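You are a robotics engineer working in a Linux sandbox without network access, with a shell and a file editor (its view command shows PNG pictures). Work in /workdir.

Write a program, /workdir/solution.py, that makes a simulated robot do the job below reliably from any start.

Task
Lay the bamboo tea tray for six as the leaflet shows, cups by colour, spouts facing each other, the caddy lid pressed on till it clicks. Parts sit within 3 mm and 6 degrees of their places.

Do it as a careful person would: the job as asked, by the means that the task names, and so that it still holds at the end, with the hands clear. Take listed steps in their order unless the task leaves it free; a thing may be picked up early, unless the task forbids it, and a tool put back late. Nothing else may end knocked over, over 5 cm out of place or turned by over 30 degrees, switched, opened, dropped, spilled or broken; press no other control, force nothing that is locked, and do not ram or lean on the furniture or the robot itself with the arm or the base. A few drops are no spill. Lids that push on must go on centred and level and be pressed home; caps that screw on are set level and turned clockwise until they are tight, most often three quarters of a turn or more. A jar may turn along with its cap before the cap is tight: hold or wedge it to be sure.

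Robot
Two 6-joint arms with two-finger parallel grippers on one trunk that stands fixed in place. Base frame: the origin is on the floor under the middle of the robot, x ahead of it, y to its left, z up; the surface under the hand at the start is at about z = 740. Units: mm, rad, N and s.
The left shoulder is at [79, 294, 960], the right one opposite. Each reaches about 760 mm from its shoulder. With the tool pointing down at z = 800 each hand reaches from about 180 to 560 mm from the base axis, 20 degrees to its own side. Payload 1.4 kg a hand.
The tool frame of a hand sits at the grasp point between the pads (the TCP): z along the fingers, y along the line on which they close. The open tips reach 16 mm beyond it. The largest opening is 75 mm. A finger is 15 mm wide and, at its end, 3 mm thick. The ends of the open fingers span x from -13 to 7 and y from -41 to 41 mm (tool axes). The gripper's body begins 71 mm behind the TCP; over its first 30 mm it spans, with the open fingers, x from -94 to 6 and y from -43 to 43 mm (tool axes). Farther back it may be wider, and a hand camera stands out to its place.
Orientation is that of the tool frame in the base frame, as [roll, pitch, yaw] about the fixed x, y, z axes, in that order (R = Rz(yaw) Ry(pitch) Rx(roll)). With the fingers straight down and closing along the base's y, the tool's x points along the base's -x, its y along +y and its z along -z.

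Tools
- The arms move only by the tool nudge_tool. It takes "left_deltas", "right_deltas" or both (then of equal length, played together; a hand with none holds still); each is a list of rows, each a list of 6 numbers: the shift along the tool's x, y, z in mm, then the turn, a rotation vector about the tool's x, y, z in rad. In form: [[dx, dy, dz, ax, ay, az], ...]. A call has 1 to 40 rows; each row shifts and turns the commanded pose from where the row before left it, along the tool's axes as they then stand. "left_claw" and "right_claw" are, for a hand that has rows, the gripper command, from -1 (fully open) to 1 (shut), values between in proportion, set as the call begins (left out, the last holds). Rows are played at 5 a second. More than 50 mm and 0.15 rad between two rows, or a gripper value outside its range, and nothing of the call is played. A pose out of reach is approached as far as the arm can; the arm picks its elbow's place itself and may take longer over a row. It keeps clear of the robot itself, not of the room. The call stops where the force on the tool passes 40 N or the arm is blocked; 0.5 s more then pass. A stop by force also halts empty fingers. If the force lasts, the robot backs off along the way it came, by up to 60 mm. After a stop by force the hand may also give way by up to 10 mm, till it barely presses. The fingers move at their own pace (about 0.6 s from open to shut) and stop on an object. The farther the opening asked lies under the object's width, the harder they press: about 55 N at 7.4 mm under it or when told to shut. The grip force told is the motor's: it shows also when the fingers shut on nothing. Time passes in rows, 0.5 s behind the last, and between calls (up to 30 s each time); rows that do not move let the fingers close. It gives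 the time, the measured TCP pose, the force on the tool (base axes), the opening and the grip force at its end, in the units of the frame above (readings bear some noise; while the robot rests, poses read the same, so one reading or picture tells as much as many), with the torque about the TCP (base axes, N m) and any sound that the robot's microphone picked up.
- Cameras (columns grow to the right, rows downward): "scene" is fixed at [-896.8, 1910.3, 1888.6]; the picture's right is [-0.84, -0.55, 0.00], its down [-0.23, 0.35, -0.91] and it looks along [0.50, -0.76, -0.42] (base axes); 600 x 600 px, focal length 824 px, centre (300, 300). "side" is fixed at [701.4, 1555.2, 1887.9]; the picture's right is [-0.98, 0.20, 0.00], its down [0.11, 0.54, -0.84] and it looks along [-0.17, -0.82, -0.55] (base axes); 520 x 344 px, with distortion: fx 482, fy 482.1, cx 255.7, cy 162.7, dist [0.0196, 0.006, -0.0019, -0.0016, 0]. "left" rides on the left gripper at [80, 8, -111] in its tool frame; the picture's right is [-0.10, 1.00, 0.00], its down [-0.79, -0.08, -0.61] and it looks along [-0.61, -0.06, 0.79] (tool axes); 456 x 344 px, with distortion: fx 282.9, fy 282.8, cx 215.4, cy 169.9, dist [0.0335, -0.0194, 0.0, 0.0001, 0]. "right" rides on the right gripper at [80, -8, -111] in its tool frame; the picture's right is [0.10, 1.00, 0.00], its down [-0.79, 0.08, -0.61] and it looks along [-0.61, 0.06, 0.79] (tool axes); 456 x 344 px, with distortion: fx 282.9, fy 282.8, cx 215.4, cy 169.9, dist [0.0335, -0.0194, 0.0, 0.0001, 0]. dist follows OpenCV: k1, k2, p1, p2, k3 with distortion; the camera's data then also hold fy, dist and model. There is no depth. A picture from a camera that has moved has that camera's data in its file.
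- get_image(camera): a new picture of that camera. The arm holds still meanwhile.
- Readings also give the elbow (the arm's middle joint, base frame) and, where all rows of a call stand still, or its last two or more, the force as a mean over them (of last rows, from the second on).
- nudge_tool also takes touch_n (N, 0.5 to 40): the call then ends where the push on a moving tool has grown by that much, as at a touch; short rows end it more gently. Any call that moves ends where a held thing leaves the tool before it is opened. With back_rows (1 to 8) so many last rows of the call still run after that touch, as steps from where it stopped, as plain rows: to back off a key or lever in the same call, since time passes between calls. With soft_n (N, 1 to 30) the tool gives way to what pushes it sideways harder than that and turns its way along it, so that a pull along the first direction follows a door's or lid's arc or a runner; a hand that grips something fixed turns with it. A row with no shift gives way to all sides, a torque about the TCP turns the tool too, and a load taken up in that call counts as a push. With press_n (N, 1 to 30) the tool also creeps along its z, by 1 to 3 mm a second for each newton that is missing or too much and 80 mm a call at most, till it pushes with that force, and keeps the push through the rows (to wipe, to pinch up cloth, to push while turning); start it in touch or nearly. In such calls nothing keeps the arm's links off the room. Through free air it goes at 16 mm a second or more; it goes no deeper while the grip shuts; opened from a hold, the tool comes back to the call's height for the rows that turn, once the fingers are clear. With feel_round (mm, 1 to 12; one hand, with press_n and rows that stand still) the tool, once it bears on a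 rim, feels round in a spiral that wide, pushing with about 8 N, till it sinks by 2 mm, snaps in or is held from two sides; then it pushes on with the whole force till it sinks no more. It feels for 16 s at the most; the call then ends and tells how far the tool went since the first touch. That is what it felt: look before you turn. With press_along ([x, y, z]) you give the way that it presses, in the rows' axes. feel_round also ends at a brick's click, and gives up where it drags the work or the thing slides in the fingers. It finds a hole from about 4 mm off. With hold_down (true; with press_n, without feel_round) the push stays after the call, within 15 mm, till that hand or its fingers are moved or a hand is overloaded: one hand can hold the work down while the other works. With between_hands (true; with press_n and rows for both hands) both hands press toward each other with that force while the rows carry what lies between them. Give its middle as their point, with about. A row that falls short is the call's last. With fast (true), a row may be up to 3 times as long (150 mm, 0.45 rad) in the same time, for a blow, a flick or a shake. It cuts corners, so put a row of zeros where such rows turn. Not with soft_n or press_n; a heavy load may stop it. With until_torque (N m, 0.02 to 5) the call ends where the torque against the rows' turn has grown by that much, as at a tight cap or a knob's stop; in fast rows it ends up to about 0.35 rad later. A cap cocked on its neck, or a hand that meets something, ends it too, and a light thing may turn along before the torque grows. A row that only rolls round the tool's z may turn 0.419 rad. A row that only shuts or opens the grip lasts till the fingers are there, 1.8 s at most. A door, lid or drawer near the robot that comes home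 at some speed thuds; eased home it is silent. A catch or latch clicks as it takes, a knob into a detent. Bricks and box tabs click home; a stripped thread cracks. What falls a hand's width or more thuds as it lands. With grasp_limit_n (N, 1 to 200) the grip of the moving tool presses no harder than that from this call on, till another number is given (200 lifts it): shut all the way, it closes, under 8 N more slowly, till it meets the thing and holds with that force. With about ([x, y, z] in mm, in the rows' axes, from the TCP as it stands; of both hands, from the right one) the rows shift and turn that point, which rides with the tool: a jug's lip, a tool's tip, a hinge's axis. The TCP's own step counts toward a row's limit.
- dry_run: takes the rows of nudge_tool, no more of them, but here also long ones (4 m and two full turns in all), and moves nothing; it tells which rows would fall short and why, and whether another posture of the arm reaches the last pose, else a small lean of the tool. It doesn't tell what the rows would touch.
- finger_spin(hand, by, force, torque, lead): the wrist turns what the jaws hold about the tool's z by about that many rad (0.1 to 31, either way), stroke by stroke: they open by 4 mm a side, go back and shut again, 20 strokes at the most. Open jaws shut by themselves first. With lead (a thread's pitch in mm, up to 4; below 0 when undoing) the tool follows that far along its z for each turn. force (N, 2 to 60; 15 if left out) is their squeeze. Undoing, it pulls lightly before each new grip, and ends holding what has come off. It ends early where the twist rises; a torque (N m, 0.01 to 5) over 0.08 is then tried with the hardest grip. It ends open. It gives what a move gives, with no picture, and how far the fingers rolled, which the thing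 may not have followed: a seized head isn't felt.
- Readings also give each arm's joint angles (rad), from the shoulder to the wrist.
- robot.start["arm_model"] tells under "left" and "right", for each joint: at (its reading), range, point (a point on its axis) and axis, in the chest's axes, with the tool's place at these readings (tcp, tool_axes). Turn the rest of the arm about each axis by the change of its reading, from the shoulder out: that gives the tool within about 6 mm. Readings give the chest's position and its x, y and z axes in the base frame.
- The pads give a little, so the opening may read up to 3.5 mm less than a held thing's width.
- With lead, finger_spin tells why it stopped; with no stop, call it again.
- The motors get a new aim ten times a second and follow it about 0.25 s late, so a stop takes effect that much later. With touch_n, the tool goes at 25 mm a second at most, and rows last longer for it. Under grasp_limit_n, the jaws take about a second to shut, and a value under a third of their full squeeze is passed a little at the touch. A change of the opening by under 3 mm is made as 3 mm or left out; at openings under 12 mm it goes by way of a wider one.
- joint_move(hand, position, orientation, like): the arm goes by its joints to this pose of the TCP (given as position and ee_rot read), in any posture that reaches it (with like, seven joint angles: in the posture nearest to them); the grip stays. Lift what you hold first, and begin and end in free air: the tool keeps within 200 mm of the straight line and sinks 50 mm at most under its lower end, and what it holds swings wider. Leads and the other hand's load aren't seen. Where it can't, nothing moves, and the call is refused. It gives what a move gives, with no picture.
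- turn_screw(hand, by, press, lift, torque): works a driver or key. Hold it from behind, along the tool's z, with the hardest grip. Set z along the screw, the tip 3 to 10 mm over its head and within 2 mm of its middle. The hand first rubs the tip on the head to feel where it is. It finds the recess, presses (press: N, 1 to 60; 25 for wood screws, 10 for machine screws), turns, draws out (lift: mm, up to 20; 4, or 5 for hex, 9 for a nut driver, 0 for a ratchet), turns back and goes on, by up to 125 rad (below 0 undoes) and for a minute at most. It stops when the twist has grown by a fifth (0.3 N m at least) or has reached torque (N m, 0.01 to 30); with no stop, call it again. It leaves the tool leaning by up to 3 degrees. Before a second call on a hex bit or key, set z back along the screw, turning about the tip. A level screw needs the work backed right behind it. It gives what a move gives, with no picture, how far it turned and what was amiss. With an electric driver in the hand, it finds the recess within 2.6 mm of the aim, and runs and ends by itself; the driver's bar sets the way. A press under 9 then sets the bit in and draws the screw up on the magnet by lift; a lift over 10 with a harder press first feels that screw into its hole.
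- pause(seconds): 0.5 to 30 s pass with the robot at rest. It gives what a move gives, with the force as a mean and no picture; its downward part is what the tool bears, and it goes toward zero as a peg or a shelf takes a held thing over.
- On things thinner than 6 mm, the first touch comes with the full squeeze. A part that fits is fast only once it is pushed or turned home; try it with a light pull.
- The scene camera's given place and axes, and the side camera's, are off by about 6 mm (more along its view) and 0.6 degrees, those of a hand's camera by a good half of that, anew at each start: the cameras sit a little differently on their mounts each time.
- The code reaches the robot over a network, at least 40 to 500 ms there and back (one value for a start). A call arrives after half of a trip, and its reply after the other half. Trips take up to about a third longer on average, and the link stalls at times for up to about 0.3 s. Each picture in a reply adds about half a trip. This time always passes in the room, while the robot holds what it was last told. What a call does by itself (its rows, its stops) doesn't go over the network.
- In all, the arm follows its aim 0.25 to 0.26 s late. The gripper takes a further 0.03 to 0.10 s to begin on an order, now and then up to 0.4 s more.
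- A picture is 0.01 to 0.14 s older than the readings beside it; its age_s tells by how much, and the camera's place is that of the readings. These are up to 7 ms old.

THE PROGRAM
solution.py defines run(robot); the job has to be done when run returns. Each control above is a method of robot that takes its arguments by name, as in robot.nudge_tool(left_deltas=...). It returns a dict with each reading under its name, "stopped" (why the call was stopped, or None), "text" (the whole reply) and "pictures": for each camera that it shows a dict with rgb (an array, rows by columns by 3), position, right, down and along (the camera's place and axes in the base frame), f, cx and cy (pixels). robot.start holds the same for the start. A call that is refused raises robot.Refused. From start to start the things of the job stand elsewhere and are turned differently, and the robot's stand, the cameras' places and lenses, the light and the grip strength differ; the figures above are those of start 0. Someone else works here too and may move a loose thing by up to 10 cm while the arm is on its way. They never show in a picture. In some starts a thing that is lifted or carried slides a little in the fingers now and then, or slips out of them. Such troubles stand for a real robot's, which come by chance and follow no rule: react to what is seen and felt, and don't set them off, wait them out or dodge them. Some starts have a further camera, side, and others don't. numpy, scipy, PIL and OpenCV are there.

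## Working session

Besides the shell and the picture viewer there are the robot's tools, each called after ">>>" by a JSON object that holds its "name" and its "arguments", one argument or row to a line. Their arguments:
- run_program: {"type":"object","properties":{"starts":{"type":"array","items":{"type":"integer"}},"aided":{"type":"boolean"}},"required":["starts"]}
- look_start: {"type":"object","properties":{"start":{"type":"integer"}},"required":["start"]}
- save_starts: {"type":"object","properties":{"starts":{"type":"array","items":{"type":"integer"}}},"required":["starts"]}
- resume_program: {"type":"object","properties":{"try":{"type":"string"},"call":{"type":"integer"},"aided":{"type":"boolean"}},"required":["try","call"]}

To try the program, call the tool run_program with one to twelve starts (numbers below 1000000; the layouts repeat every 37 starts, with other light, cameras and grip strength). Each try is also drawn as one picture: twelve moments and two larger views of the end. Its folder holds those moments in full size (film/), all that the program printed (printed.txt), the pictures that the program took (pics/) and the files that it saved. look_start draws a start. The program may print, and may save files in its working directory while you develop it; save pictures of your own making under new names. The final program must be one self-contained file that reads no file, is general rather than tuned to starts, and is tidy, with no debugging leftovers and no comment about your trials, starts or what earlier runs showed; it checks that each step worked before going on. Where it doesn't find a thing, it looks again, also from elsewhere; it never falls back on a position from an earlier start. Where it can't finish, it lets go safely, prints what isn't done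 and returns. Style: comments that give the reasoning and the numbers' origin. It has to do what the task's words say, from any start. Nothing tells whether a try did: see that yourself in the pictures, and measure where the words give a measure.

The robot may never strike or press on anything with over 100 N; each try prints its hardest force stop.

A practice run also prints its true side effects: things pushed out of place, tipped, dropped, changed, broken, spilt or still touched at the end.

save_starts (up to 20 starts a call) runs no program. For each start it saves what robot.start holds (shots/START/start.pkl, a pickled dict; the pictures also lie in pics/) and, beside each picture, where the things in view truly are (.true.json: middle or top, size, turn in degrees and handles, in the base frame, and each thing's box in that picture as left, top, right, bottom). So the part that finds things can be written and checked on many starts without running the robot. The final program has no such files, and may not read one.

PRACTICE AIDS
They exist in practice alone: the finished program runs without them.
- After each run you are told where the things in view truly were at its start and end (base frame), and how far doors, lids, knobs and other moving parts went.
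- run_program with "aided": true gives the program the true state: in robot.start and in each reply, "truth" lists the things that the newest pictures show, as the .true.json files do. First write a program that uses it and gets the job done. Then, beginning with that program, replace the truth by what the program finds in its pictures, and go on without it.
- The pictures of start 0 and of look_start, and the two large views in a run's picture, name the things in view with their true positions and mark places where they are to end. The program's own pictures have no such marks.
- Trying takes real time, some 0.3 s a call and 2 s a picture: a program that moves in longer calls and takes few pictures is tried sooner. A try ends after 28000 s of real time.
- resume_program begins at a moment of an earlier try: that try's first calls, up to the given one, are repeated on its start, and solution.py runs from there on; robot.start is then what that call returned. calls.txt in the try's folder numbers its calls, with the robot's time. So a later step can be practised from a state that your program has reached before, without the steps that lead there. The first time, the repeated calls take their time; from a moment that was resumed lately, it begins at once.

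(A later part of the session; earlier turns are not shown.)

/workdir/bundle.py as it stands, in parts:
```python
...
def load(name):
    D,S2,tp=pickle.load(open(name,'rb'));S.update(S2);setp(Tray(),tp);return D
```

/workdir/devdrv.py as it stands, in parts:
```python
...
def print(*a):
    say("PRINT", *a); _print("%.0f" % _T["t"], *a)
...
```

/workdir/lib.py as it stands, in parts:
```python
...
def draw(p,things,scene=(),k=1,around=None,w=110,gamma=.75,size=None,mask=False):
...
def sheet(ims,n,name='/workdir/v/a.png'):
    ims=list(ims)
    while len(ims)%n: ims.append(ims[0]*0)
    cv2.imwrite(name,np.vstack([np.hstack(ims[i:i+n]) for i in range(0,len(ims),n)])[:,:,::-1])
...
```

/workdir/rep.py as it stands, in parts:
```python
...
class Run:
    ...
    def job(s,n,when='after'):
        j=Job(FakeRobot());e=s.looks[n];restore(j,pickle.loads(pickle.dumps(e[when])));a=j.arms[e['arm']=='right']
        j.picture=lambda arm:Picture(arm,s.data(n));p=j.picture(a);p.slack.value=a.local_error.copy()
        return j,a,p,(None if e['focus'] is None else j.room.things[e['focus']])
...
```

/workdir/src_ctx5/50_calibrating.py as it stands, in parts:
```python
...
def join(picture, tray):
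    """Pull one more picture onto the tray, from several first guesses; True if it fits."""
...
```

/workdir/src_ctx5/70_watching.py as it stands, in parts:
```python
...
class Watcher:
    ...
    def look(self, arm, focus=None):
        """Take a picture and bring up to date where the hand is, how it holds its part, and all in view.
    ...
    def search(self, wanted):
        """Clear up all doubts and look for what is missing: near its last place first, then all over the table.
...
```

```bash
cd /workdir && cat src/80_handling.py src/90_job.py
```

```text
# ---------------------------------------------------------------------------
# Handling: taking a part, setting it down or into its seat, pressing the caddy's lid home.
# ---------------------------------------------------------------------------

SQUEEZE = 25  # N; ample for the heaviest part, and gentle to the thin ones
OVERSHOOT = 2.5  # a part is lowered this much too far, which the soft arm turns into about 1 N
NEAR_ENOUGH = 2.4  # the task's 3 mm, less what a picture may err by
FINGERTIPS = np.array([2.0, 0.0, 16.6])


class Seat:
    """Where a part belongs: a place on the tray, or a height in the part of the seat `under` it.

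    The part goes in by `depth` and has `play` to each side."""

    def __init__(self, name, place, depth, play, under=None, yaw=0.0):
        self.name, self.rest, self.depth, self.play, self.under = name, upright(place, yaw), depth, play, under
        self.part = None

    def nominal(self, tray):
        return (self.under.nominal(tray) if self.under else tray.pose()) @ self.rest

    def pose(self, tray):
        return self.under.part.pose() @ self.rest if self.under and self.under.part else self.nominal(tray)

    def mouth(self, tray):
        """Where to aim the part's foot: off the middle by enough that errors don't add up in a stack."""
        there = self.pose(tray)
        back = (self.nominal(tray) - there)[:3, 3] * [1, 1, 0]
        length = np.linalg.norm(back) + 1e-9
        return shifted(there, self.depth * UP + back / length * np.clip(length + self.play - NEAR_ENOUGH, 0, self.play) / 2)


class Handler(Watcher):
    def __init__(self, robot):
        super().__init__(robot)
        self.grasp = None  # the move by which the held part was taken
        self.failed = []  # (part, move) of grasps that have not worked

    def give_up_grasp(self, part, reason):
        self.failed.append((part, self.grasp))
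        raise Trouble(reason)

    def pick(self, part, move):
        arm, kind, planned, self.grasp = move.arm, KINDS[part.name], part.pose(), move
        heading, tilt = HEADINGS[move.pick_heading] + yaw_of(planned), TILTS[move.tilt]
        grasp = grasp_pose(kind, planned, heading, tilt)
        self.travel(arm, raised(arm, grasp, grasp[2, 3] + hover_for(kind)), opening_for(kind))
        self.check(arm, part)
        if flat_distance(part.pose(), planned) > 6 or (part.shape.tubes and abs(yaw_of(inverse(planned) @ part.pose())) > 0.12):
            raise Trouble("the " + part.name + " has been moved")
        place = grasp_pose(kind, part.pose(), heading, tilt)[:3, 3]
        try:
            # Each stage corrects what the one before has missed by.
            for height, pace in ((hover_for(kind) - 18, 12), (9, 12), (0, 5)):
                self.went(arm, arm.glide(arm.bringing(ORIGIN, place + height * UP), pace))
                if height < 10 and np.linalg.norm(arm.tool()[:3, 3] - place - height * UP) > 6:
                    self.doubted.append(part)
                    self.give_up_grasp(part, "a finger has met something")
            arm.grip(0, grasp_limit_n=SQUEEZE)
            if abs(arm.width - kind.width) > 6:
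                arm.grip(opening_for(kind))
                self.doubted.append(part)
                self.give_up_grasp(part, "the fingers have missed the " + part.name)
            # Shutting has centred the part between the pads.
            tool, there = arm.tool(), part.pose()
            aside = (apply(there, UP * kind.tips) - tool[:3, 3]) @ tool[:3, 1]
            part.move(shifted(there, -aside * tool[:3, 1]), IN_HAND, hand=arm)
            arm.holds, part.false_alarms = part, 0
        finally:
            self.rise(arm)

    def rise(self, arm):
        """Lift the hand straight up, slowly at first."""
        start = arm.aim()
        top = raised(arm, start, start[2, 3] + HOVER)
        self.went(arm, arm.follow([arm.reading_for(blend(start, top, share))
                                   for share in (0.05, 0.14, 0.3, 0.52, 0.78, 0.95, 1)]))

    def holding_over(self, arm, there, heading):
        """The tool's pose that has the held part upright at `there`.

        A round part is turned for the tool's heading. The wrist is left at rest if the part leans by only a degree."""
        part = arm.holds
        grip = inverse(part.pose(np.eye(4)))
        tool = upright(there[:3, 3], yaw_of(there) if part.shape.tubes else heading - heading_of(grip)) @ grip
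        turn = turn_of(arm.aim()[:3, :3] @ tool[:3, :3].T)
        if math.hypot(turn[0], turn[1]) < 0.02 and abs(turn[2]) < (0.035 if part.shape.tubes else 0.07):
            return arm.bringing(arm.foot(), there[:3, 3])
        return tool

    def run_up(self, arm, tool):
        """A step of azimuth and elbow with which to begin the way down to this pose.

        Joints that would hardly move on that way stick where they happen to be. Taken back by this step first,
        they come in from a known side each time, and so follow even small corrections."""
        top, columns = arm.reading_for(shifted(tool, RUN_UP * UP)), self.room.columns()
        bend = (arm.reading_for(tool) - top)[2]
        more = math.copysign(max(0.03 - abs(bend), 0), bend)
        steps = [np.array([swing, 0, elbow, -elbow, 0, 0]) for elbow in (more, 0) for swing in (0.015, -0.015)]
        return max(steps, key=lambda step: min(6, self.room.clearance(
            arm, arm.tool_at(top - step), arm.width, columns, held=arm.holds)))

    def bring_over(self, arm, goal, heading):
        """Carry the held part to above `goal()`, with a look from over all things and one from close by.

        Returns the run-up for the way down."""
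        planned = self.holding_over(arm, goal(), heading)
        self.travel(arm, raised(arm, planned, planned[2, 3] + max(SAFE_LEVEL - goal()[2, 3], 2 * RUN_UP)))
        self.check(arm)
        tool = self.holding_over(arm, goal(), heading)
        if np.linalg.norm(turn_of(planned[:3, :3].T @ tool[:3, :3])) > 0.12:
            raise Trouble("the " + arm.holds.name + " has swung in the fingers")
        step = self.run_up(arm, tool)
        self.went(arm, arm.glide(arm.tool_at(arm.reading_for(shifted(tool, RUN_UP * UP)) - step), 15))
        self.check(arm)
        return step

    def dip(self, arm, tool, depth, step):
        """Come up if need be, and from a run-up go `depth` below this pose in one go: stops add scatter."""
        here, top = arm.aim(), shifted(tool, RUN_UP * UP)
        out = arm.line(here, shifted(here, max(tool[2, 3] + 10 - here[2, 3], 0) * UP), 9)
        first = arm.reading_for(top)
        down = arm.line(top, shifted(tool, -depth * UP), 6)
        self.went(arm, arm.follow(out + [first - step, first - step, first] + down, touching=True))

    def sink(self, arm, floor, lowest, rim):
        """Lower the held part on to `lowest` over the floor as long as it follows; returns its height.

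        Until its foot is well below the `rim` the steps are short, in case it stands on that."""
        height = arm.holds.pose()[2, 3] - floor
        for _ in range(6):
            if height < max(lowest, 0) + 1:
                break
            drop = min(height - lowest, 5 if height > rim - 2.5 else 20)
            self.went(arm, arm.glide(shifted(arm.aim(), -drop * UP), 5, touching=True))
            before, height = height, arm.holds.pose()[2, 3] - floor
            if before - height < 1:
                break
        return height

    def let_go(self, arm):
        part, arm.holds = arm.holds, None
        part.move(part.pose(), LET_GO)
        arm.grip(min(OPENING, arm.width + 12))
        self.rise(arm)

    def set_down(self, part, move):
        """Set the held part down on a free spot."""
        arm, heading, level = move.arm, HEADINGS[move.put_heading] + yaw_of(move.spot), move.spot[2, 3]
        step = self.bring_over(arm, lambda: move.spot, heading)
        self.dip(arm, self.holding_over(arm, move.spot, heading), OVERSHOOT, step)
        if self.sink(arm, level, -OVERSHOOT, 0) > 4:
            self.rise(arm)
            raise Trouble("something is in the way of the " + part.name)
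        self.let_go(arm)
        there = part.pose()
        part.move(upright([*there[:2, 3], level], yaw_of(there)), SEEN, tray=self.room.tray if on_tray(there) else None)

    def insert(self, part, move, seat):
        """Lower the held part into its seat and let go; where it meets the rim, it is lifted and aimed anew."""
        arm, tray = move.arm, self.room.tray
        heading = HEADINGS[move.put_heading] + yaw_of(seat.pose(tray))
        step = self.bring_over(arm, lambda: seat.mouth(tray), heading)
        lowest = max(-OVERSHOOT, seat.depth - KINDS[part.name].tips + 0.5)  # the fingertips stay above the rim
        for attempt in range(14):
            self.dip(arm, self.holding_over(arm, seat.mouth(tray), heading), min(seat.depth - lowest, 7), step)
            self.check(arm)
            there, floor = part.pose(), seat.pose(tray)[2, 3]
            miss = flat_distance(there, seat.pose(tray))
            enters = miss < seat.play + 0.2 or there[2, 3] < floor + seat.depth - 2.5
            near = max(miss, flat_distance(there, seat.nominal(tray))) < NEAR_ENOUGH + 0.1 * max(attempt - 5, 0)
            turned = part.shape.tubes and abs(yaw_of(inverse(seat.pose(tray)) @ there)) > 0.06
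            if (enters and near and not turned
                    and self.sink(arm, floor, lowest, seat.depth) < max(lowest, 0) + min(seat.depth / 2, 5)):
                self.let_go(arm)
                return part.move(upright([*part.pose()[:2, 3], floor], yaw_of(part.pose())), LET_GO, tray=tray)
        self.rise(arm)
        self.give_up_grasp(part, "the " + part.name + " does not go into its seat")

    def sits(self, arm, part, seat):
        """Look whether the part is down in its seat, within the task's 3 mm and 6 degrees.

        One picture hardly tells how far off a slim part is, so the test is whether
        it shows the part in the seat about as well as in the pose that fits best."""
        picture, tray = self.look(arm, part), self.room.tray
        if part in self.doubted:
            return False
        scene, there, place = [thing for thing in self.room.things if thing is not part], part.pose(), seat.pose(tray)
        seated = Thing(part.name, part.shape, upright(place[:3, 3], yaw_of(there)), (seat.play / 2,) * 2 + ON_TRAY[2:])
        fit([picture], [seated], [seated.error], (6,) + FINE, scene)
        if (borne_out([picture], seated, scene) < 0.8 * borne_out([picture], part, scene)
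                or flat_distance(seated.pose(), place) > 2.9
                or (part.shape.tubes and abs(yaw_of(inverse(place) @ seated.pose())) > 0.085)):
            return False
        part.move(upright([*seated.pose()[:2, 3], place[2, 3]], yaw_of(seated.pose())), ON_TRAY, tray=tray)
        return True

    def press(self, lid):
        """Push on the lid's middle with the shut fingertips, step by step harder; True if it has clicked."""
        costs = {arm: grasp_costs(self.room, arm, lid, lid.pose()) for arm in self.arms}
        move = cheapest(best_move(arm, lid, cost, cost) for arm, cost in costs.items())
        arm, heading = move.arm, HEADINGS[move.pick_heading] + yaw_of(lid.pose())

        def top(height):
            return apply(lid.pose(), lid.shape.height * UP) + height * UP

        self.travel(arm, tool_pose(top(30), heading, TILTS[move.tilt]) @ pose(-FINGERTIPS), 0)
        self.check(arm, lid)
        for _ in range(3):
            for height in (18, 6):
                self.went(arm, arm.glide(arm.bringing(FINGERTIPS, top(height)), 6))
            if np.linalg.norm((apply(arm.tool(), FINGERTIPS) - top(0))[:2]) < 2:
                break
        self.went(arm, arm.glide(arm.bringing(FINGERTIPS, top(-2)), 5, touching=True))
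        clicked = False
        for force in range(4, 37, 4):  # push fits take up to 30 N, and the robot stops at 40
            completed = arm.push(FINGERTIPS, force)
            if clicked or not completed:  # one step after the click, the lid is surely home
                break
            clicked = "snap" in arm.heard or "click" in arm.heard
        if completed:
            arm.push(FINGERTIPS, force / 2)
            arm.push(FINGERTIPS, 0)
        for _ in range(3):
            if apply(arm.tool(), FINGERTIPS)[2] < top(25)[2]:
                self.rise(arm)
        return clicked


# ---------------------------------------------------------------------------
# The job, in the leaflet's order.
# ---------------------------------------------------------------------------

LID_TRAVEL = 1.5  # the caddy's lid rests this much higher until it has clicked


def leaflet_steps():
    """The seats, step by step. Heights, depths and plays follow from the parts' shapes."""
    sunk = Tray.DECK - Tray.FLOOR
    recesses = [(x, y, Tray.FLOOR) for x, y, _ in Tray.RECESSES]
    teapot = Seat("teapot", recesses[0], sunk, 2.2)
    infuser = Seat("infuser", 19.5 * UP, 42.4, 2.0, teapot)
    teapot_lid = Seat("teapot lid", 36.9 * UP, 7.4, 2.1, infuser)
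    pitcher = Seat("pitcher", recesses[1], sunk, 1.9, yaw=math.pi)  # its spout faces the teapot's
    strainer = Seat("strainer", 49 * UP, 9, 2.0, pitcher)
    caddy = Seat("caddy", recesses[2], sunk, 1.45)
    caddy_lid = Seat("caddy lid", (54 + LID_TRAVEL) * UP, 9.8 - LID_TRAVEL, 1.0, caddy)
    brush = Seat("brush", (*Tray.HOLDER, Tray.FLOOR), 21.1, 0.85)
    stands = [Seat("stand", recess, sunk, 1.75) for recess in recesses[3:]]
    colours = "green", "white", "blue", "blue", "green", "white"  # the middle row, then the near one, from the left
    cups = [Seat(colour + " cup", 12 * UP, 4, 2.3, stand) for colour, stand in zip(colours, stands)]
    return [[teapot], [infuser], [teapot_lid], [pitcher], [strainer], [caddy], [caddy_lid], [brush], stands, cups]


class Job(Handler):
    def __init__(self, robot):
        super().__init__(robot)
        self.steps = leaflet_steps()
        self.seats = [seat for step in self.steps for seat in step]
        self.clicked = False

    def pick_costs(self, part):
        """For each arm, the costs of taking the part; one that is held stays in that grasp."""
        if part.hand:
            costs = np.full((len(TILTS), len(HEADINGS)), np.inf)
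            costs[self.grasp.tilt, self.grasp.pick_heading] = 0
            return {part.hand: costs}
        costs = {arm: grasp_costs(self.room, arm, part, part.pose()) for arm in self.arms}
        for move in [move for other, move in self.failed if other is part]:
            costs[move.arm] += 1.5 * (np.cos(HEADINGS - HEADINGS[move.pick_heading]) > 0.9)
        return costs

    def put_costs(self, seat):
        part, there = Thing(seat.name, KINDS[seat.name].shape), seat.pose(self.room.tray)
        return {arm: grasp_costs(self.room, arm, part, there, seat.depth) for arm in self.arms}

    def plan(self, seat, later):
        """A part for this seat and its move, such that the step's later seats can be served too."""
        seated = [other.part for other in self.seats]
        parts = [thing for thing in self.room.things if thing.name == seat.name and thing not in seated]
        if not parts:
            raise Trouble("no " + seat.name + " can be found")
        parts = [part for part in parts if part.hand] or parts
        seats = [seat] + [other for other in later if other.name == seat.name and not other.part][:len(parts) - 1]
        picks, puts = {part: self.pick_costs(part) for part in parts}, {one: self.put_costs(one) for one in seats}
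        moves = {(part, one): cheapest(best_move(arm, part, costs, puts[one][arm]) for arm, costs in picks[part].items())
                 for part in parts for one in seats}
        part = min(itertools.permutations(parts, len(seats)),
                   key=lambda order: sum(min(moves[pair].cost, 2 * AWKWARD) for pair in zip(order, seats)))[0]
        move = moves[part, seat]
        if part.hand:
            as_held = grasp_costs(self.room, part.hand, part, seat.pose(self.room.tray), seat.depth, as_held=True)
            failed = any(grasp is self.grasp for _, grasp in self.failed)
            move = best_move(part.hand, part, picks[part][part.hand], as_held + (np.inf if failed else 0))
        if move.cost > AWKWARD:
            move = cheapest([move, by_way_of_spot(self.room, part, picks[part], puts[seat])])
        if move.cost > (1000 if part.hand else 100):
            raise Trouble("the " + seat.name + " can't be brought to its seat")
        return part, move

    def catch_up(self, wanted):
        """Look for what has gone or is in doubt, and note which seats that leaves empty."""
        if self.doubted or self.last_seen or set(wanted) & set(self.missing()):
            self.search(wanted)
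        for seat in self.seats:
            if seat.part and (seat.part not in self.room.things
                              or flat_distance(seat.part.pose(), seat.pose(self.room.tray)) > 4):
                seat.part = None

    def fill(self, seat, later):
        """Bring a part to this seat, looking and planning anew after anything that goes wrong."""
        for _ in range(10):
            try:
                self.catch_up([seat.name])
                if seat.under and not seat.under.part:
                    break
                part, move = self.plan(seat, later)
                if not part.hand:
                    self.pick(part, move)
                if move.spot is not None:
                    self.set_down(part, move)
                    continue
                self.insert(part, move, seat)
                if self.sits(move.arm, part, seat):
                    seat.part = part
                    return
                print("The " + part.name + " does not sit; trying again.")
            except Trouble as trouble:
                print(f"Trying again, as {trouble}.")
        self.empty_hands()

    def close_caddy(self, lid):
        for _ in range(3):
            try:
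                self.catch_up([])
                if self.clicked or lid not in self.room.things:
                    return
                if self.press(lid):
                    self.clicked = True
                    lid.move(shifted(lid.pose(), -LID_TRAVEL * UP), ON_TRAY, tray=self.room.tray)
            except Trouble as trouble:
                print(f"Trying again, as {trouble}.")

    def empty_hands(self):
        """Set down what a hand still holds: on a free spot, or failing that on whatever is under it."""
        for arm in self.arms:
            for _ in range(3):
                try:
                    if arm.holds:
                        self.doubted.clear()
                        move = by_way_of_spot(self.room, arm.holds, self.pick_costs(arm.holds), {})
                        if move.cost < np.inf:
                            self.set_down(arm.holds, move)
                except Trouble as trouble:
                    print(f"Trying again, as {trouble}.")
            if arm.holds:
                part = arm.holds
                arm.glide(shifted(arm.aim(), (TABLE - part.pose()[2, 3]) * UP), 5, touching=True, touch_n=8)
                self.let_go(arm)
                self.doubted.append(part)

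    def inspect(self):
        """Look the tray over, quarter by quarter."""
        for x, y in ((-80, 70), (-60, -60), (60, -60), (80, 70)):
            self.look_at(self.room.tray.pose() @ pose([x, y, 0]))
        self.catch_up([])

    def undone(self):
        return [seat.name for seat in self.seats if not seat.part] + ["the caddy lid's click"] * (not self.clicked)

    def do(self):
        if not any(self.survey() for _ in range(3)):
            print("Not done: the tray was not found.")
            return
        for _ in range(2):
            for step in self.steps:
                for number, seat in enumerate(step):
                    if not seat.part:
                        self.fill(seat, step[number + 1:])
                    if seat.part and seat.name == "caddy lid":
                        self.close_caddy(seat.part)
            with contextlib.suppress(Trouble):
                self.inspect()
            if not self.undone():
                break
        for arm in self.arms:
            with contextlib.suppress(Trouble):
                self.drive(arm, arm.park)
        print("Not done: " + ", ".join(self.undone()) + "." if self.undone() else "The tray is laid.")


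def run(robot):
    Job(robot).do()
```

```bash
cd /workdir && cat > a18.py <<'E'
import pickle,numpy as np,glob
np.set_printoptions(precision=2,suppress=True,linewidth=200)
L=[]
for f in sorted(glob.glob('runs/018_*/log.pkl')):
    for e in pickle.load(open(f,'rb')): e['f']=f;L.append(e)
for kind,idx in (('hop',range(4)),('step',range(3))):
  for i in idx:
    for sel,name in ((lambda t:t[1]%2==0,'sched0'),(lambda t:t[1]%2==1,'sched1')) if kind=='hop' else ((lambda t:t[1]//2==0,'keep1'),(lambda t:t[1]//2==1,'keep.3')):
        E=np.array([e['err'] for e in L if e['tag'][2]==kind and e['tag'][3]==i and sel(e['tag'])])
        print(kind,i,name,'mean',E.mean(0),'sd',E.std(0),'max',abs(E).max(0))
for k in range(4):
    E=np.array([e['err'] for e in L if e['tag'][2]=='hop' and e['tag'][3]>0 and e['tag'][0]==k]);print(k,E.mean(0),E.std(0))
    for i in range(3):
        E=np.array([e['err'] for e in L if e['tag'][2]=='step' and e['tag'][3]==i and e['tag'][0]==k]);print('   step',i,E.mean(0),E.std(0))
E
python3 a18.py
```

```text
hop 0 sched0 mean [ 0.18 -0.92  0.24] sd [0.88 0.96 1.78] max [1.88 3.04 3.62]
hop 0 sched1 mean [-0.11 -0.56  0.65] sd [0.55 0.81 1.43] max [1.19 2.05 3.79]
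hop 1 sched0 mean [-0.31  0.4  -0.08] sd [0.97 0.92 1.53] max [2.2  2.33 4.9 ]
hop 1 sched1 mean [-0.16 -0.19 -0.02] sd [0.81 0.74 1.25] max [1.38 1.63 2.91]
hop 2 sched0 mean [0.11 0.05 0.2 ] sd [0.92 0.73 1.39] max [2.59 1.52 3.09]
hop 2 sched1 mean [0.18 0.06 0.34] sd [0.99 0.6  1.09] max [2.17 1.44 2.62]
hop 3 sched0 mean [ 0.03  0.18 -0.02] sd [0.81 0.73 1.27] max [1.84 1.77 3.14]
hop 3 sched1 mean [-0.02  0.23 -0.32] sd [0.75 0.74 1.15] max [1.84 1.89 2.35]
step 0 keep1 mean [-0.26  0.23  0.23] sd [0.63 0.28 0.98] max [1.52 1.08 2.9 ]
step 0 keep.3 mean [0.31 0.12 0.66] sd [0.64 0.3  1.06] max [1.44 1.31 2.71]
step 1 keep1 mean [-0.34  0.32  0.34] sd [0.54 0.37 0.95] max [1.5  1.22 2.8 ]
step 1 keep.3 mean [0.08 0.14 0.39] sd [0.57 0.3  0.99] max [1.29 1.33 2.22]
step 2 keep1 mean [-0.16  0.38  0.52] sd [0.67 0.39 1.08] max [1.94 1.22 2.42]
step 2 keep.3 mean [0.12 0.17 0.6 ] sd [0.66 0.31 1.25] max [2.2  1.31 3.27]
0 [ 0.05  0.2  -0.03] [0.94 0.73 1.33]
   step 0 [-0.17  0.16  0.48] [0.73 0.16 0.98]
   step 1 [-0.23  0.25  0.66] [0.56 0.33 0.68]
   step 2 [-0.    0.29  1.06] [0.64 0.34 0.82]
1 [-0.05  0.24  0.03] [0.77 0.7  0.77]
   step 0 [0.08 0.09 0.19] [0.57 0.2  0.46]
   step 1 [-0.06  0.04  0.02] [0.29 0.25 0.65]
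   step 2 [-0.14  0.12  0.28] [0.28 0.24 0.62]
2 [-0.1  -0.01  0.06] [0.85 0.85 1.41]
   step 0 [0.18 0.15 0.74] [0.66 0.35 1.55]
   step 1 [0.11 0.21 0.74] [0.62 0.35 1.33]
   step 2 [0.22 0.27 0.66] [0.84 0.34 1.66]
3 [ 0.    0.05 -0.02] [0.99 0.77 1.58]
   step 0 [0.02 0.32 0.36] [0.75 0.36 0.78]
   step 1 [-0.34  0.42  0.04] [0.72 0.36 0.8 ]
   step 2 [-0.16  0.43  0.25] [0.74 0.46 1.1 ]
```

```bash
cd /workdir
cat >> a18.py <<'E'
S={}
for e in L:
    if e['tag'][2]=='step': S.setdefault((e['f'],)+e['tag'][:2],[]).append(e['err'])
A=np.array(list(S.values()));D=np.diff(A,axis=1).reshape(-1,3);print('increment',D.mean(0),D.std(0),np.sort(D[:,2])[-6:])
E
python3 a18.py | tail -1; cat z3.py; python3 z3.py '015_*' | tail -30; cat rep.py lib.py z2.py; grep -c look runs/015_*/dev.txt; tail -qn1 runs/015_*/dev.txt | cut -c1-120
```

```text
increment [-0.02  0.05  0.06] [0.65 0.15 0.75] [1.12 1.4  1.42 1.52 1.53 1.96]
import re,sys,glob,numpy as np
np.set_printoptions(precision=1,suppress=True,linewidth=200)
V=lambda s:np.array(s.split(),float)
R=[]
for f in sorted(glob.glob(f'/workdir/runs/{sys.argv[1]}/dev.txt')):
    cur=None
    for l in open(f):
        if ' PLAN ' in l: m=re.search(r'PLAN (.*?) \[.*\] (left|right) cost (\S+) tilt (\S+)',l);name,arm,tilt=m[1],m[2],float(m[4]);cur=None
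        if 'run-up' in l: m=re.findall(r'\[(.*?)\]',l);cur=dict(s=f.split('/')[-2][9:],name=name,arm=arm,tilt=tilt,step=V(m[0]),q=V(m[1]),d=[],e=[]);R.append(cur);err=None
        elif cur and 'touch' in l and 'move' in l: m=re.findall(r'\[(.*?)\]',l);err=V(m[0])
        elif cur and 'over seat' in l and err is not None: cur['d'].append(V(re.search(r'z\)\[(.*?)\]',l)[1]));cur['e'].append(err);err=None
        if 'SITS' in l or 'PRINT' in l: cur=None
R=[r for r in R if r['d']]
for k in range(4):
    for sg in(1,-1):
        D=np.array([r['d'][k] for r in R if len(r['d'])>k and np.sign(r['step'][0])==sg]);E=np.array([r['e'][k] for r in R if len(r['d'])>k and np.sign(r['step'][0])==sg])
        if len(D)>2: print(k,sg,len(D),'seen med',np.median(D,0),'mad',1.48*np.median(abs(D-np.median(D,0)),0),'read',np.median(E,0),1.48*np.median(abs(E-np.median(E,0)),0))
for n in sorted({r['name'] for r in R}): print(n,[len(r['d']) for r in R if r['name']==n][:40])
for r in R:
    if r['name'] in('brush','caddy lid'): print(r['s'],r['name'],r['tilt'],r['q'][2],*r['d'][:7])
2 1 72 seen med [ 0.2 -0.8 -0.7] mad [1.6 1.1 4.4] read [ 0.3 -1.1  6.3] [1.3 1.  3.8]
3 1 46 seen med [-0.3 -0.2 -0.6] mad [1.6 1.  6. ] read [-0.6 -0.3  6.7] [1.7 1.1 5.4]
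blue cup [1, 1, 1, 1, 2, 1, 1, 1, 1, 1, 1, 1, 1, 1, 1, 1]
brush [2, 1, 8, 5, 5, 4, 2, 2]
caddy [2, 2, 1, 2, 3, 2, 1, 1]
caddy lid [2, 2, 3, 2, 4, 2, 1, 2]
green cup [2, 1, 1, 4, 3, 1, 4, 2, 1, 2, 3, 3, 1, 1, 2, 1]
infuser [1, 1, 1, 2, 2, 1, 4, 2]
pitcher [2, 3, 1, 2, 2, 3, 3]
stand [1, 4, 14, 7, 1, 14, 14, 1, 14, 2, 14, 14, 1, 1, 14, 14, 1, 2, 14, 2, 4, 2, 14, 3, 3, 1, 2, 14, 2, 1, 2, 2, 14, 2, 2, 1, 4, 3, 1, 10]
strainer [1, 1, 1, 2, 3, 2, 2, 4]
teapot [9, 2, 3, 6, 4, 2, 5, 3]
teapot lid [1, 3, 1, 2, 1, 1, 1, 1, 2, 2, 2, 1, 2, 1, 2, 2, 1]
white cup [1, 1, 1, 2, 2, 3, 2, 1, 2, 1, 1, 3, 1, 1, 1]
0 caddy lid 0.4 145.4 [-2.2 -4.  -0. ] [-0.7 -0.7 -2.7]
0 brush 0.5 96.8 [ 4.8 -4.3  1.3] [ 0.7 -0.5 -6.3]
1 caddy lid 0.1 126.8 [ 0.  -4.2 -0.4] [ 0.5 -0.  -6.3]
1 brush 0.5 83.8 [ 0.2 -0.3 -4.1]
2 caddy lid 0.5 137.8 [ 1.9 -2.3  0. ] [ 3.  -1.9 -0.6] [-0.8 -0.  -5.1]
2 brush 0.7 96.0 [ 2.3 -4.8  0.5] [-0.2  0.8 -0.9] [ 1.5 -3.   0.1] [-1.1 -0.8 -0.1] [ 0.2 -0.5 -0.3] [-2.1  0.3 -0.2] [-2.6 -1.8  0. ]
3 caddy lid 0.78 156.8 [-0.5 -3.5 -0. ] [-0.3 -0.9 -1.4]
3 brush 0.6 84.7 [ 2.4 -4.7  1. ] [-3.1 -2.   1.3] [ 1.3  0.  -0.7] [-36.2  -1.6  -9.3] [-27.4  -0.8  -7.1]
4 caddy lid 0.3 92.6 [ 0.  -3.2  2.7] [-1.2 -1.4 -1.6] [-0.5 -1.2 -0.4] [-0.4 -0.8 -2.6]
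4 brush 0.6 81.8 [ 2.5 -1.8 -0.3] [ 1.1 -4.1  0.6] [-2.4 -2.8  1.2] [-40.1  -0.1 -13.5] [-29.2  -2.5 -13.3]
5 caddy lid 0.4 167.7 [ 1.8 -4.   0.1] [-0.7 -0.8 -1.1]
5 brush 0.7 71.0 [ 7.2 -2.8  0.5] [ 0.5 -4.6  0.4] [-1.5 -3.5  0.2] [-36.1   0.4 -14.1]
6 caddy lid 0.7 171.2 [ 0.8  0.1 -1.7]
6 brush 0.2 134.1 [-0.9 -1.5 -0.4] [-1.  -0.1 -1.6]
7 caddy lid 0.5 153.2 [ 0.2 -2.6  0.3] [-1.   0.4 -5.7]
7 brush 0.5 87.0 [ 0.7 -0.8 -1.2] [ 0.4 -0.7 -1.8]
# development: rebuild a job's state at a logged look
from lib import *
_src=open('/workdir/devdrv.py').read();exec(_src[_src.index('def snap(j)'):_src.index('def _wrap(')]);_T={'n':0,'t':0}
class Run:
    def __init__(s,name):
        s.dir=glob.glob(f'/workdir/runs/{name}')[0];s.L=pickle.load(open(s.dir+'/log.pkl','rb'))
        s.looks={e['after']['n']:e for e in s.L if e['kind']=='look' and 'after' in e}
        calls=[int(l.split()[0]) for l in open(s.dir+'/calls.txt') if 'get_image' in l]
        fs=sorted((f for f in glob.glob(s.dir+'/pics/*.json') if '/000_' not in f and 'true' not in f),key=lambda f:int(os.path.basename(f).split('_')[0]))
        s.files=dict(zip(calls,fs))
    def data(s,n):
        d=json.load(open(s.files[n]));d['rgb']=np.ascontiguousarray(cv2.imread(s.files[n][:-4]+'png')[:,:,::-1]);return d
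    def job(s,n,when='after'):
        j=Job(FakeRobot());e=s.looks[n];restore(j,pickle.loads(pickle.dumps(e[when])));a=j.arms[e['arm']=='right']
        j.picture=lambda arm:Picture(arm,s.data(n));p=j.picture(a);p.slack.value=a.local_error.copy()
        return j,a,p,(None if e['focus'] is None else j.room.things[e['focus']])
    def show(s,n,k=1.0,**kw):
        j,a,p,f=s.job(n);im=draw(p,j.room.things,j.room.things,k=k,**kw);cv2.putText(im,str(n),(4,14),0,.5,(255,255,0),1);return im
# development: load src/*.py into one namespace, plus drawing helpers
import glob,pickle,json,time,os,sys
for _f in sorted(glob.glob('/workdir/src/*.py')): exec(compile(open(_f).read(),_f,'exec'))
np.set_printoptions(precision=2,suppress=True,linewidth=190)
class FakeRobot:
    def __init__(s): s.start=pickle.load(open('/workdir/shots/0/start.pkl','rb'))
def mkarms():
    r=FakeRobot();return {h:Arm(r,h) for h in('left','right')}
def told_q(a,d):
    u,_,vt=np.linalg.svd(np.array([d['right'],d['down'],d['along']]).T)
    return a.joints(pose(d['position'],u@vt)@inverse(a.told_mount))
def load_survey(path):
    L=pickle.load(open(path,'rb'));arms=mkarms();P=[]
    for l in L:
        a=arms[l['h']];a.width=l['w']
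        if 'q' in l: a.q=l['q']-np.eye(6)[0]*(BACKLASH*np.sign(l['lead'][0]) if '/008' in path else 0)
        else: a.q=told_q(a,l['pic'])
        p=Picture(a,l['pic']);p.log=l;P.append(p)
    return arms,P
def truth(s):
    seen={}
    for f in glob.glob(f'/workdir/shots/{s%37}/pics/*.true.json'):
        for t in json.load(open(f))['things']: seen[(t['name'],tuple(t['centre']))]=t
    return list(seen.values())
def draw(p,things,scene=(),k=1,around=None,w=110,gamma=.75,size=None,mask=False):
    rgb=p.rgb
    if mask: rgb=np.where(p.free[...,None]>0,rgb,rgb//2+np.array([0,0,60],'u1'))
    if around is not None:
        tool=p.tool();c=apply(inverse(p.camera())@around.pose(tool),around.shape.middle);x,y=p.project(c)
        w=w or 2.15*around.shape.ball*283/c[2]
        k=(size/w) if size else k
        M=np.array([[-k,0,k*(x+w/2)],[0,-k,k*(y+w/2)]]);sh=(size or int(w*k),)*2
    else:
        H,W=rgb.shape[:2];M=np.array([[-k,0,k*(W-1)],[0,-k,k*(H-1)]],float);sh=(int(W*k),int(H*k))
    im=cv2.warpAffine((255*(rgb/255.)**gamma).astype('u1'),M,sh,flags=cv2.INTER_CUBIC)
    for t in things:
        _,px,_=p.outline(t,scene)
        for u in px@M[:,:2].T+M[:,2]:
            if np.all(abs(u)<3000): cv2.circle(im,tuple(np.round(u*8).astype(int).tolist()),7,(0,255,255),-1,cv2.LINE_AA,3)
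    return im
def sheet(ims,n,name='/workdir/v/a.png'):
    ims=list(ims)
    while len(ims)%n: ims.append(ims[0]*0)
    cv2.imwrite(name,np.vstack([np.hstack(ims[i:i+n]) for i in range(0,len(ims),n)])[:,:,::-1])
SV=[1,2,5,6,11,12,13,16,17,20,21,23]
def ray(p,uv):
    xy=(np.array(uv,float)-p.centre)/p.focal;x=xy.copy();k=p.distortion
    for _ in range(4): r2=(x**2).sum(-1,keepdims=True);x=xy/(1+k[0]*r2+k[1]*r2*r2)
    C=p.camera();d=C[:3,:3]@np.r_[x,1];return C[:3,3],d/np.linalg.norm(d)
def tri(obs):
    A=0;b=0
    for p,uv in obs:
        o,d=ray(p,uv);M=np.eye(3)-np.outer(d,d);A=A+M;b=b+M@o
    return np.linalg.solve(A,b)
def sideview(p,T,half=40,top=80,k=4,axis=None,prof=None):
    C=p.camera();d=T[:3,3]-C[:3,3];up=T[:3,2]
    e=np.cross(d,up) if axis is None else axis;e/=np.linalg.norm(e)
    rs=np.arange(-half,half,1/k);zs=np.arange(top,-10,-1/k)
    X=T[:3,3]+rs[None,:,None]*e+zs[:,None,None]*up
    im=p.colours(p.project(apply(inverse(C),X)),p.rgb);im=(255*(im/255.)**.7).astype('u1')
    for r in range(-half//10*10,half,10):
        for z in range(0,top,10): cv2.circle(im,(int((r+half)*k),int((top-z)*k)),2 if r==0 or z==0 else 1,(0,255,255),-1)
    if prof is not None:
        for sg in(1,-1): cv2.polylines(im,[np.int32(np.c_[(sg*prof[:,0]+half)*k,(top-prof[:,1])*k]*8)],False,(255,255,0),1,cv2.LINE_AA,3)
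    return im
def plot(series,w=420,h=260,title='',lines=True):
    """series: list of (x,y,colour)"""
    im=np.full((h,w,3),255,'u1');X=np.concatenate([s[0] for s in series]);Y=np.concatenate([s[1] for s in series])
    x0,x1,y0,y1=X.min(),X.max(),Y.min(),Y.max();f=lambda x,y:np.c_[(np.asarray(x)-x0)/(x1-x0+1e-9)*(w-50)+40,h-20-(np.asarray(y)-y0)/(y1-y0+1e-9)*(h-40)].astype(np.int32)
    if y0<0<y1: cv2.polylines(im,[f([x0,x1],[0,0])],False,(190,190,190))
    for x,y,c in series:
        if lines: cv2.polylines(im,[f(x,y)],False,c,1,cv2.LINE_AA)
        for u in f(x,y): cv2.circle(im,tuple(u.tolist()),2,c,-1)
    for t,u in(('%.3g'%y1,(0,24)),('%.3g'%y0,(0,h-20)),('%.3g'%x0,(35,h-4)),('%.3g'%x1,(w-45,h-4)),(title,(70,12))): cv2.putText(im,t,u,0,.42,(0,0,0),1,cv2.LINE_AA)
    return im
from rep import *
r=Run(sys.argv[1]);ims=[]
for n in map(int,sys.argv[2:]):
    j,a,p,f=r.job(n);t=a.holds or f
    for th in([],j.room.things):
        im=draw(p,th,j.room.things,around=t,w=int(os.environ.get("W",170)),size=330);cv2.putText(im,str(n),(4,14),0,.5,(255,255,0),1);ims.append(im)
sheet(ims,4)
runs/015_start0/dev.txt:365
runs/015_start1/dev.txt:272
runs/015_start2/dev.txt:739
runs/015_start3/dev.txt:453
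runs/015_start4/dev.txt:512
runs/015_start5/dev.txt:415
runs/015_start6/dev.txt:132
runs/015_start7/dev.txt:158
2032.0 #1117 PRINT The tray is laid.
1478.1 #892 PRINT The tray is laid.
3972.6 #1855 PRINT Not done: pitcher, strainer, brush.
2035.5 #1213 PRINT Not done: brush.
2266.5 #1331 PRINT Not done: brush, stand, white cup.
1773.6 #1077 PRINT Not done: brush.
 918.0 #481 PRINT The tray is laid.
 962.6 #540 PRINT The tray is laid.
```

```bash
cd /workdir && cat > z6.py <<'E'
import re,sys,glob,numpy as np
V=lambda s:np.array(s.split(),float)
for f in sorted(glob.glob(f'/workdir/runs/{sys.argv[1]}/dev.txt')):
    out={}
    for l in open(f):
        if ' PLAN ' in l: name=re.search(r'PLAN (.*?) \[',l)[1]
        m=re.search(r'#(\d+) +look.* held\[(.*?)\]\[(.*?)\] sup (\d+)/(\d+)',l)
        if m and (np.linalg.norm(V(m[2]))>3.5 or np.linalg.norm(V(m[3]))>4): out.setdefault(name,[]).append('%s(%.0f,%.0f°,%.2f)'%(m[1],np.linalg.norm(V(m[2])),np.linalg.norm(V(m[3])),int(m[4])/max(1,int(m[5]))))
    print(f.split('/')[-2]);[print('  ',k,len(v),' '.join(v[:7])) for k,v in out.items()]
E
python3 z6.py '015_*'
```

```text
015_start0
   stand 19 286(3,7°,0.70) 288(5,5°,0.71) 347(4,2°,0.64) 365(4,7°,0.71) 377(6,10°,0.63) 387(1,4°,0.53) 433(12,3°,0.64)
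015_start1
   teapot lid 1 139(4,3°,0.89)
   stand 22 318(2,7°,0.68) 320(2,7°,0.66) 343(2,13°,0.60) 345(1,16°,0.52) 351(2,9°,0.54) 353(2,13°,0.60) 359(2,8°,0.74)
   green cup 1 847(4,4°,0.84)
   white cup 1 871(4,1°,0.72)
015_start2
   teapot lid 1 120(5,5°,0.86)
   brush 1 518(4,12°,0.69)
   stand 22 769(3,11°,0.54) 771(4,14°,0.73) 776(2,13°,0.61) 832(2,12°,0.43) 836(2,16°,0.52) 842(6,1°,0.49) 844(1,8°,0.46)
015_start3
   brush 1 265(2,9°,0.55)
   stand 5 485(5,1°,0.47) 507(1,5°,0.58) 524(1,14°,0.47) 1159(2,8°,0.51) 1165(3,6°,0.51)
015_start4
   brush 1 262(4,11°,0.64)
   stand 22 485(3,12°,0.60) 488(3,11°,0.64) 490(13,2°,0.48) 522(1,9°,0.56) 526(1,7°,0.54) 530(0,14°,0.52) 532(2,7°,0.63)
015_start5
   brush 1 202(2,11°,0.75)
   stand 15 439(2,17°,0.44) 441(4,9°,0.49) 449(12,1°,0.54) 454(3,11°,0.51) 456(2,11°,0.47) 462(1,11°,0.49) 464(2,10°,0.50)
   white cup 1 712(4,2°,0.86)
015_start6
   stand 1 292(1,4°,0.62)
   green cup 1 450(2,5°,0.82)
015_start7
   pitcher 1 114(6,6°,0.76)
   stand 9 271(3,9°,0.53) 275(2,8°,0.59) 281(1,9°,0.56) 285(1,8°,0.60) 291(3,11°,0.53) 293(3,12°,0.55) 329(5,1°,0.53)
```

```bash
cd /workdir && rm -f v/a.png && cat > z7.py <<'E'
from rep import *
ims=[]
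for s,n in ((0,284),(1,343),(2,769),(4,485),(5,439),(7,271)):
    r=Run(f'015_start{s}');n=min(r.looks,key=lambda k:abs(k-n));j,a,p,f=r.job(n);t=a.holds or f
    for th in([],[t]):
        im=draw(p,th,j.room.things,around=t,w=160,size=330,gamma=.55);cv2.putText(im,f'{s} {n}',(4,14),0,.5,(255,255,0),1);ims.append(im)
sheet(ims,4)
E
python3 z7.py
```

```text
(no output)
```

View /workdir/v/a.png

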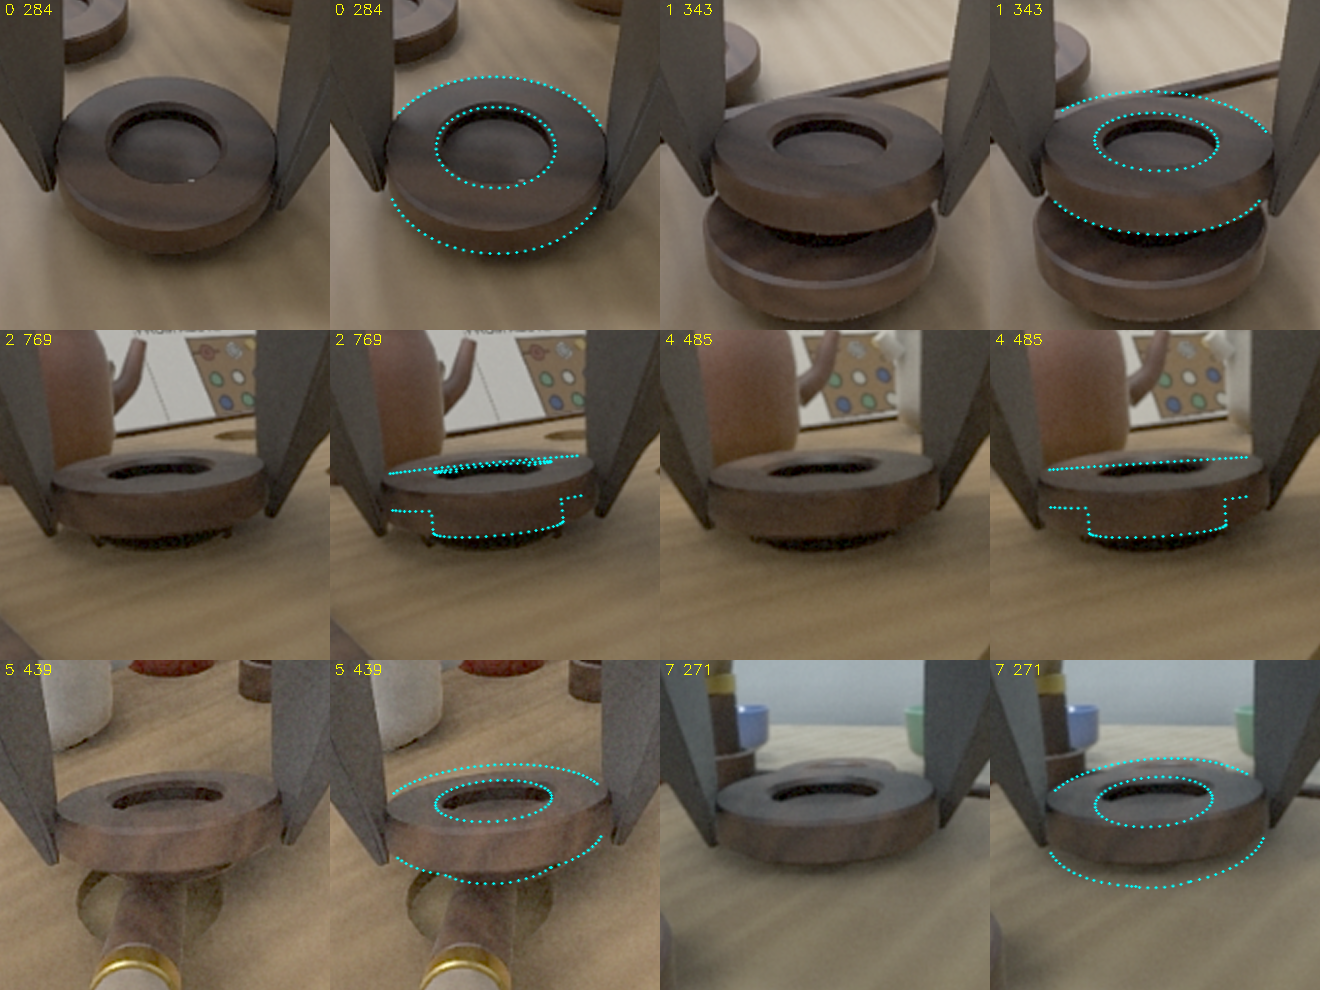

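```bash
cd /workdir && rm -f v/a.png && cat > z7.py <<'E'
from rep import *
ims=[]
for s,n in ((0,284),(1,343),(5,439),(6,292)):
    r=Run(f'015_start{s}');n=min(r.looks,key=lambda k:abs(k-n));j,a,p,f=r.job(n);t=a.holds or f
    im=draw(p,[],j.room.things,around=t,w=124,size=560,gamma=.55);im=cv2.normalize(im,None,0,330,cv2.NORM_MINMAX,cv2.CV_8U)[80:480];ims.append(im)
sheet(ims,2)
E
python3 z7.py; cat bundle.py | head -70
```

```text
# development: bundle fit with shape parameters
from u5 import *
import copy
TN=['RIM_WIDTH','RIM','DECK','FLOOR','SKIRT']
def getp(sh):
    if isinstance(sh,Tray): return np.r_[[getattr(Tray,n) for n in TN],Tray.RECESSES.ravel(),Tray.HALF]
    return np.r_[sh.profile.ravel(),*[t.ravel() for t in sh.tubes]]
def setp(sh,v):
    if isinstance(sh,Tray):
        for n,x in zip(TN,v): setattr(Tray,n,float(x))
        Tray.RECESSES=v[5:32].reshape(-1,3).copy();Tray.HALF=v[32:].copy();return
    n=sh.profile.size;tb=[];k=n
    for t in sh.tubes: tb.append(v[k:k+t.size].reshape(-1,3));k+=t.size
    sh.__init__(v[:n].reshape(-1,2),sh.marks,tb)
def seg(pl,x):
    a=pl[:-1];d=np.diff(pl,axis=0);t=np.clip(((x[:,None]-a)*d).sum(2)/(d*d).sum(1),0,1)
    e=np.linalg.norm(a+t[...,None]*d-x[:,None],axis=2);j=e.argmin(1);i=np.arange(len(x));return j,t[i,j],e[i,j]
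def shape_jac(sh,pts,slope,eye):
    v=getp(sh);J=np.zeros((len(pts),len(v)));i=np.arange(len(pts))
    if isinstance(sh,Tray):
        for k,n in enumerate(TN[1:]): J[:,1+k]=slope[:,2]*(abs(pts[:,2]-v[1+k])<1e-6)
        d=np.linalg.norm(pts[:,None,:2]-Tray.RECESSES[:,:2],axis=2);j=abs(d-Tray.RECESSES[:,2]).argmin(1);on=abs(d[i,j]-Tray.RECESSES[j,2])<1e-6
        e=(pts[:,:2]-Tray.RECESSES[j,:2])/d[i,j][:,None]
        J[i,5+3*j]=slope[:,0]*on;J[i,6+3*j]=slope[:,1]*on;J[i,7+3*j]=(slope[:,:2]*e).sum(1)*on
        for ax in(0,1):
            o=abs(abs(pts[:,ax])-Tray.HALF[ax])<1e-6;n=abs(abs(pts[:,ax])-Tray.HALF[ax]+Tray.RIM_WIDTH)<1e-6;g=slope[:,ax]*np.sign(pts[:,ax])
            J[:,32+ax]=g*(o|n);J[:,0]-=g*n
        return J
    r=np.hypot(pts[:,0],pts[:,1]);j,t,e=seg(sh.profile,np.c_[r,pts[:,2]]);on=e<1e-5
    gr=(slope[:,:2]*pts[:,:2]).sum(1)/np.maximum(r,1e-6)
    for jj,w in((j,1-t),(j+1,t)): J[i,2*jj]+=gr*w*on;J[i,2*jj+1]+=slope[:,2]*w*on
    k=sh.profile.size
    for tb in sh.tubes:
        j,t,e=seg(np.c_[tb[:,0],0*tb[:,0],tb[:,1]],pts);c=tb[j]+t[:,None]*(tb[j+1]-tb[j]);m=~on&(abs(e-c[:,2])<.3)
        out=(pts-np.c_[c[:,0],0*t,c[:,1]])/c[:,2:]
        for jj,w in((j,1-t),(j+1,t)):
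            J[i,k+3*jj]+=slope[:,0]*w*m;J[i,k+3*jj+1]+=slope[:,2]*w*m;J[i,k+3*jj+2]+=(slope*out).sum(1)*w*m
        k+=tb.size
    return J
def bundle(D,shapes,prior,reach,use=None,stats=None):
    """shapes: list; prior(shape)->(H,b) on its parameters"""
    ne=np.cumsum([len(getp(s)) for s in shapes]);NS=ne[-1] if len(ne) else 0
    def sslot(sh):
        for s,e in zip(shapes,ne):
            if s is sh or(isinstance(s,Tray) and isinstance(sh,Tray)): return slice(e-len(getp(s)),e)
    HS=np.zeros((NS,NS));bS=np.zeros(NS);back=[];scale=max(.5,reach/4)
    for s in shapes: H,b=prior(s);HS[sslot(s),sslot(s)]+=H;bS[sslot(s)]+=b
    for key,(arms,P,al) in D.items():
        U=unk(arms,P,al);ends=NS+np.cumsum([len(u.value) for u in U]);slots={u:slice(e-len(u.value),e) for u,e in zip(U,ends)}
        st=np.r_[np.zeros(NS),np.concatenate([u.spread for u in U])**-2.];N=np.diag(st);pull=st*np.r_[np.zeros(NS),np.concatenate([u.mean-u.value for u in U])]
        for p in P:
            tool=p.tool();view=inverse(p.camera());mo=p.camera_motions(slots);p.info=np.zeros((6,6))
            for t in al+[p.fingers]:
                if use and t is not p.fingers and not use(t): continue
                pts,nr,off,w=p.match(t,al,reach)
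                if len(pts)<4: continue
                th=view@t.pose(tool);seen=apply(th,pts);sl=nr*p.focal/seen[:,2:];sl=np.c_[sl,-(sl*seen[:,:2]).sum(1)/seen[:,2]]
                bc=-np.c_[sl,np.cross(seen,sl)];B=[(slots[u],bc@m) for u,m in mo.items() if t.hand is None or u is p.arm.mount_error]
                sl=sl@th[:3,:3]
                if t.error in slots: B.append((slots[t.error],np.c_[sl@rot(t.error.value[3:]).T,np.cross(pts,sl)]))
                if sslot(t.shape) is not None: B.append((sslot(t.shape),shape_jac(t.shape,pts,sl,None)))
                if stats is not None and t is not p.fingers: stats.append((t,pts,off*seen[:,2]/283,w,inverse(th)[:3,3],sl))
                w=w/(1+(off/scale)**2)**2/(1.5*scale)**2
                if t is not p.fingers: p.info+=(bc.T*w)@bc
                for a,A in B:
                    pull[a]+=A.T@(w*off)
                    for b,Bm in B: N[a,b]+=(A.T*w)@Bm
        K=np.linalg.solve(N[NS:,NS:],np.c_[N[NS:,:NS],pull[NS:]]);HS+=N[:NS,:NS]-N[:NS,NS:]@K[:,:-1];bS+=pull[:NS]-N[:NS,NS:]@K[:,-1];back.append((U,slots,K))
    x=np.linalg.solve(HS,bS) if NS else np.zeros(0)
    for s in shapes: setp(s,getp(s)+x[sslot(s)])
```

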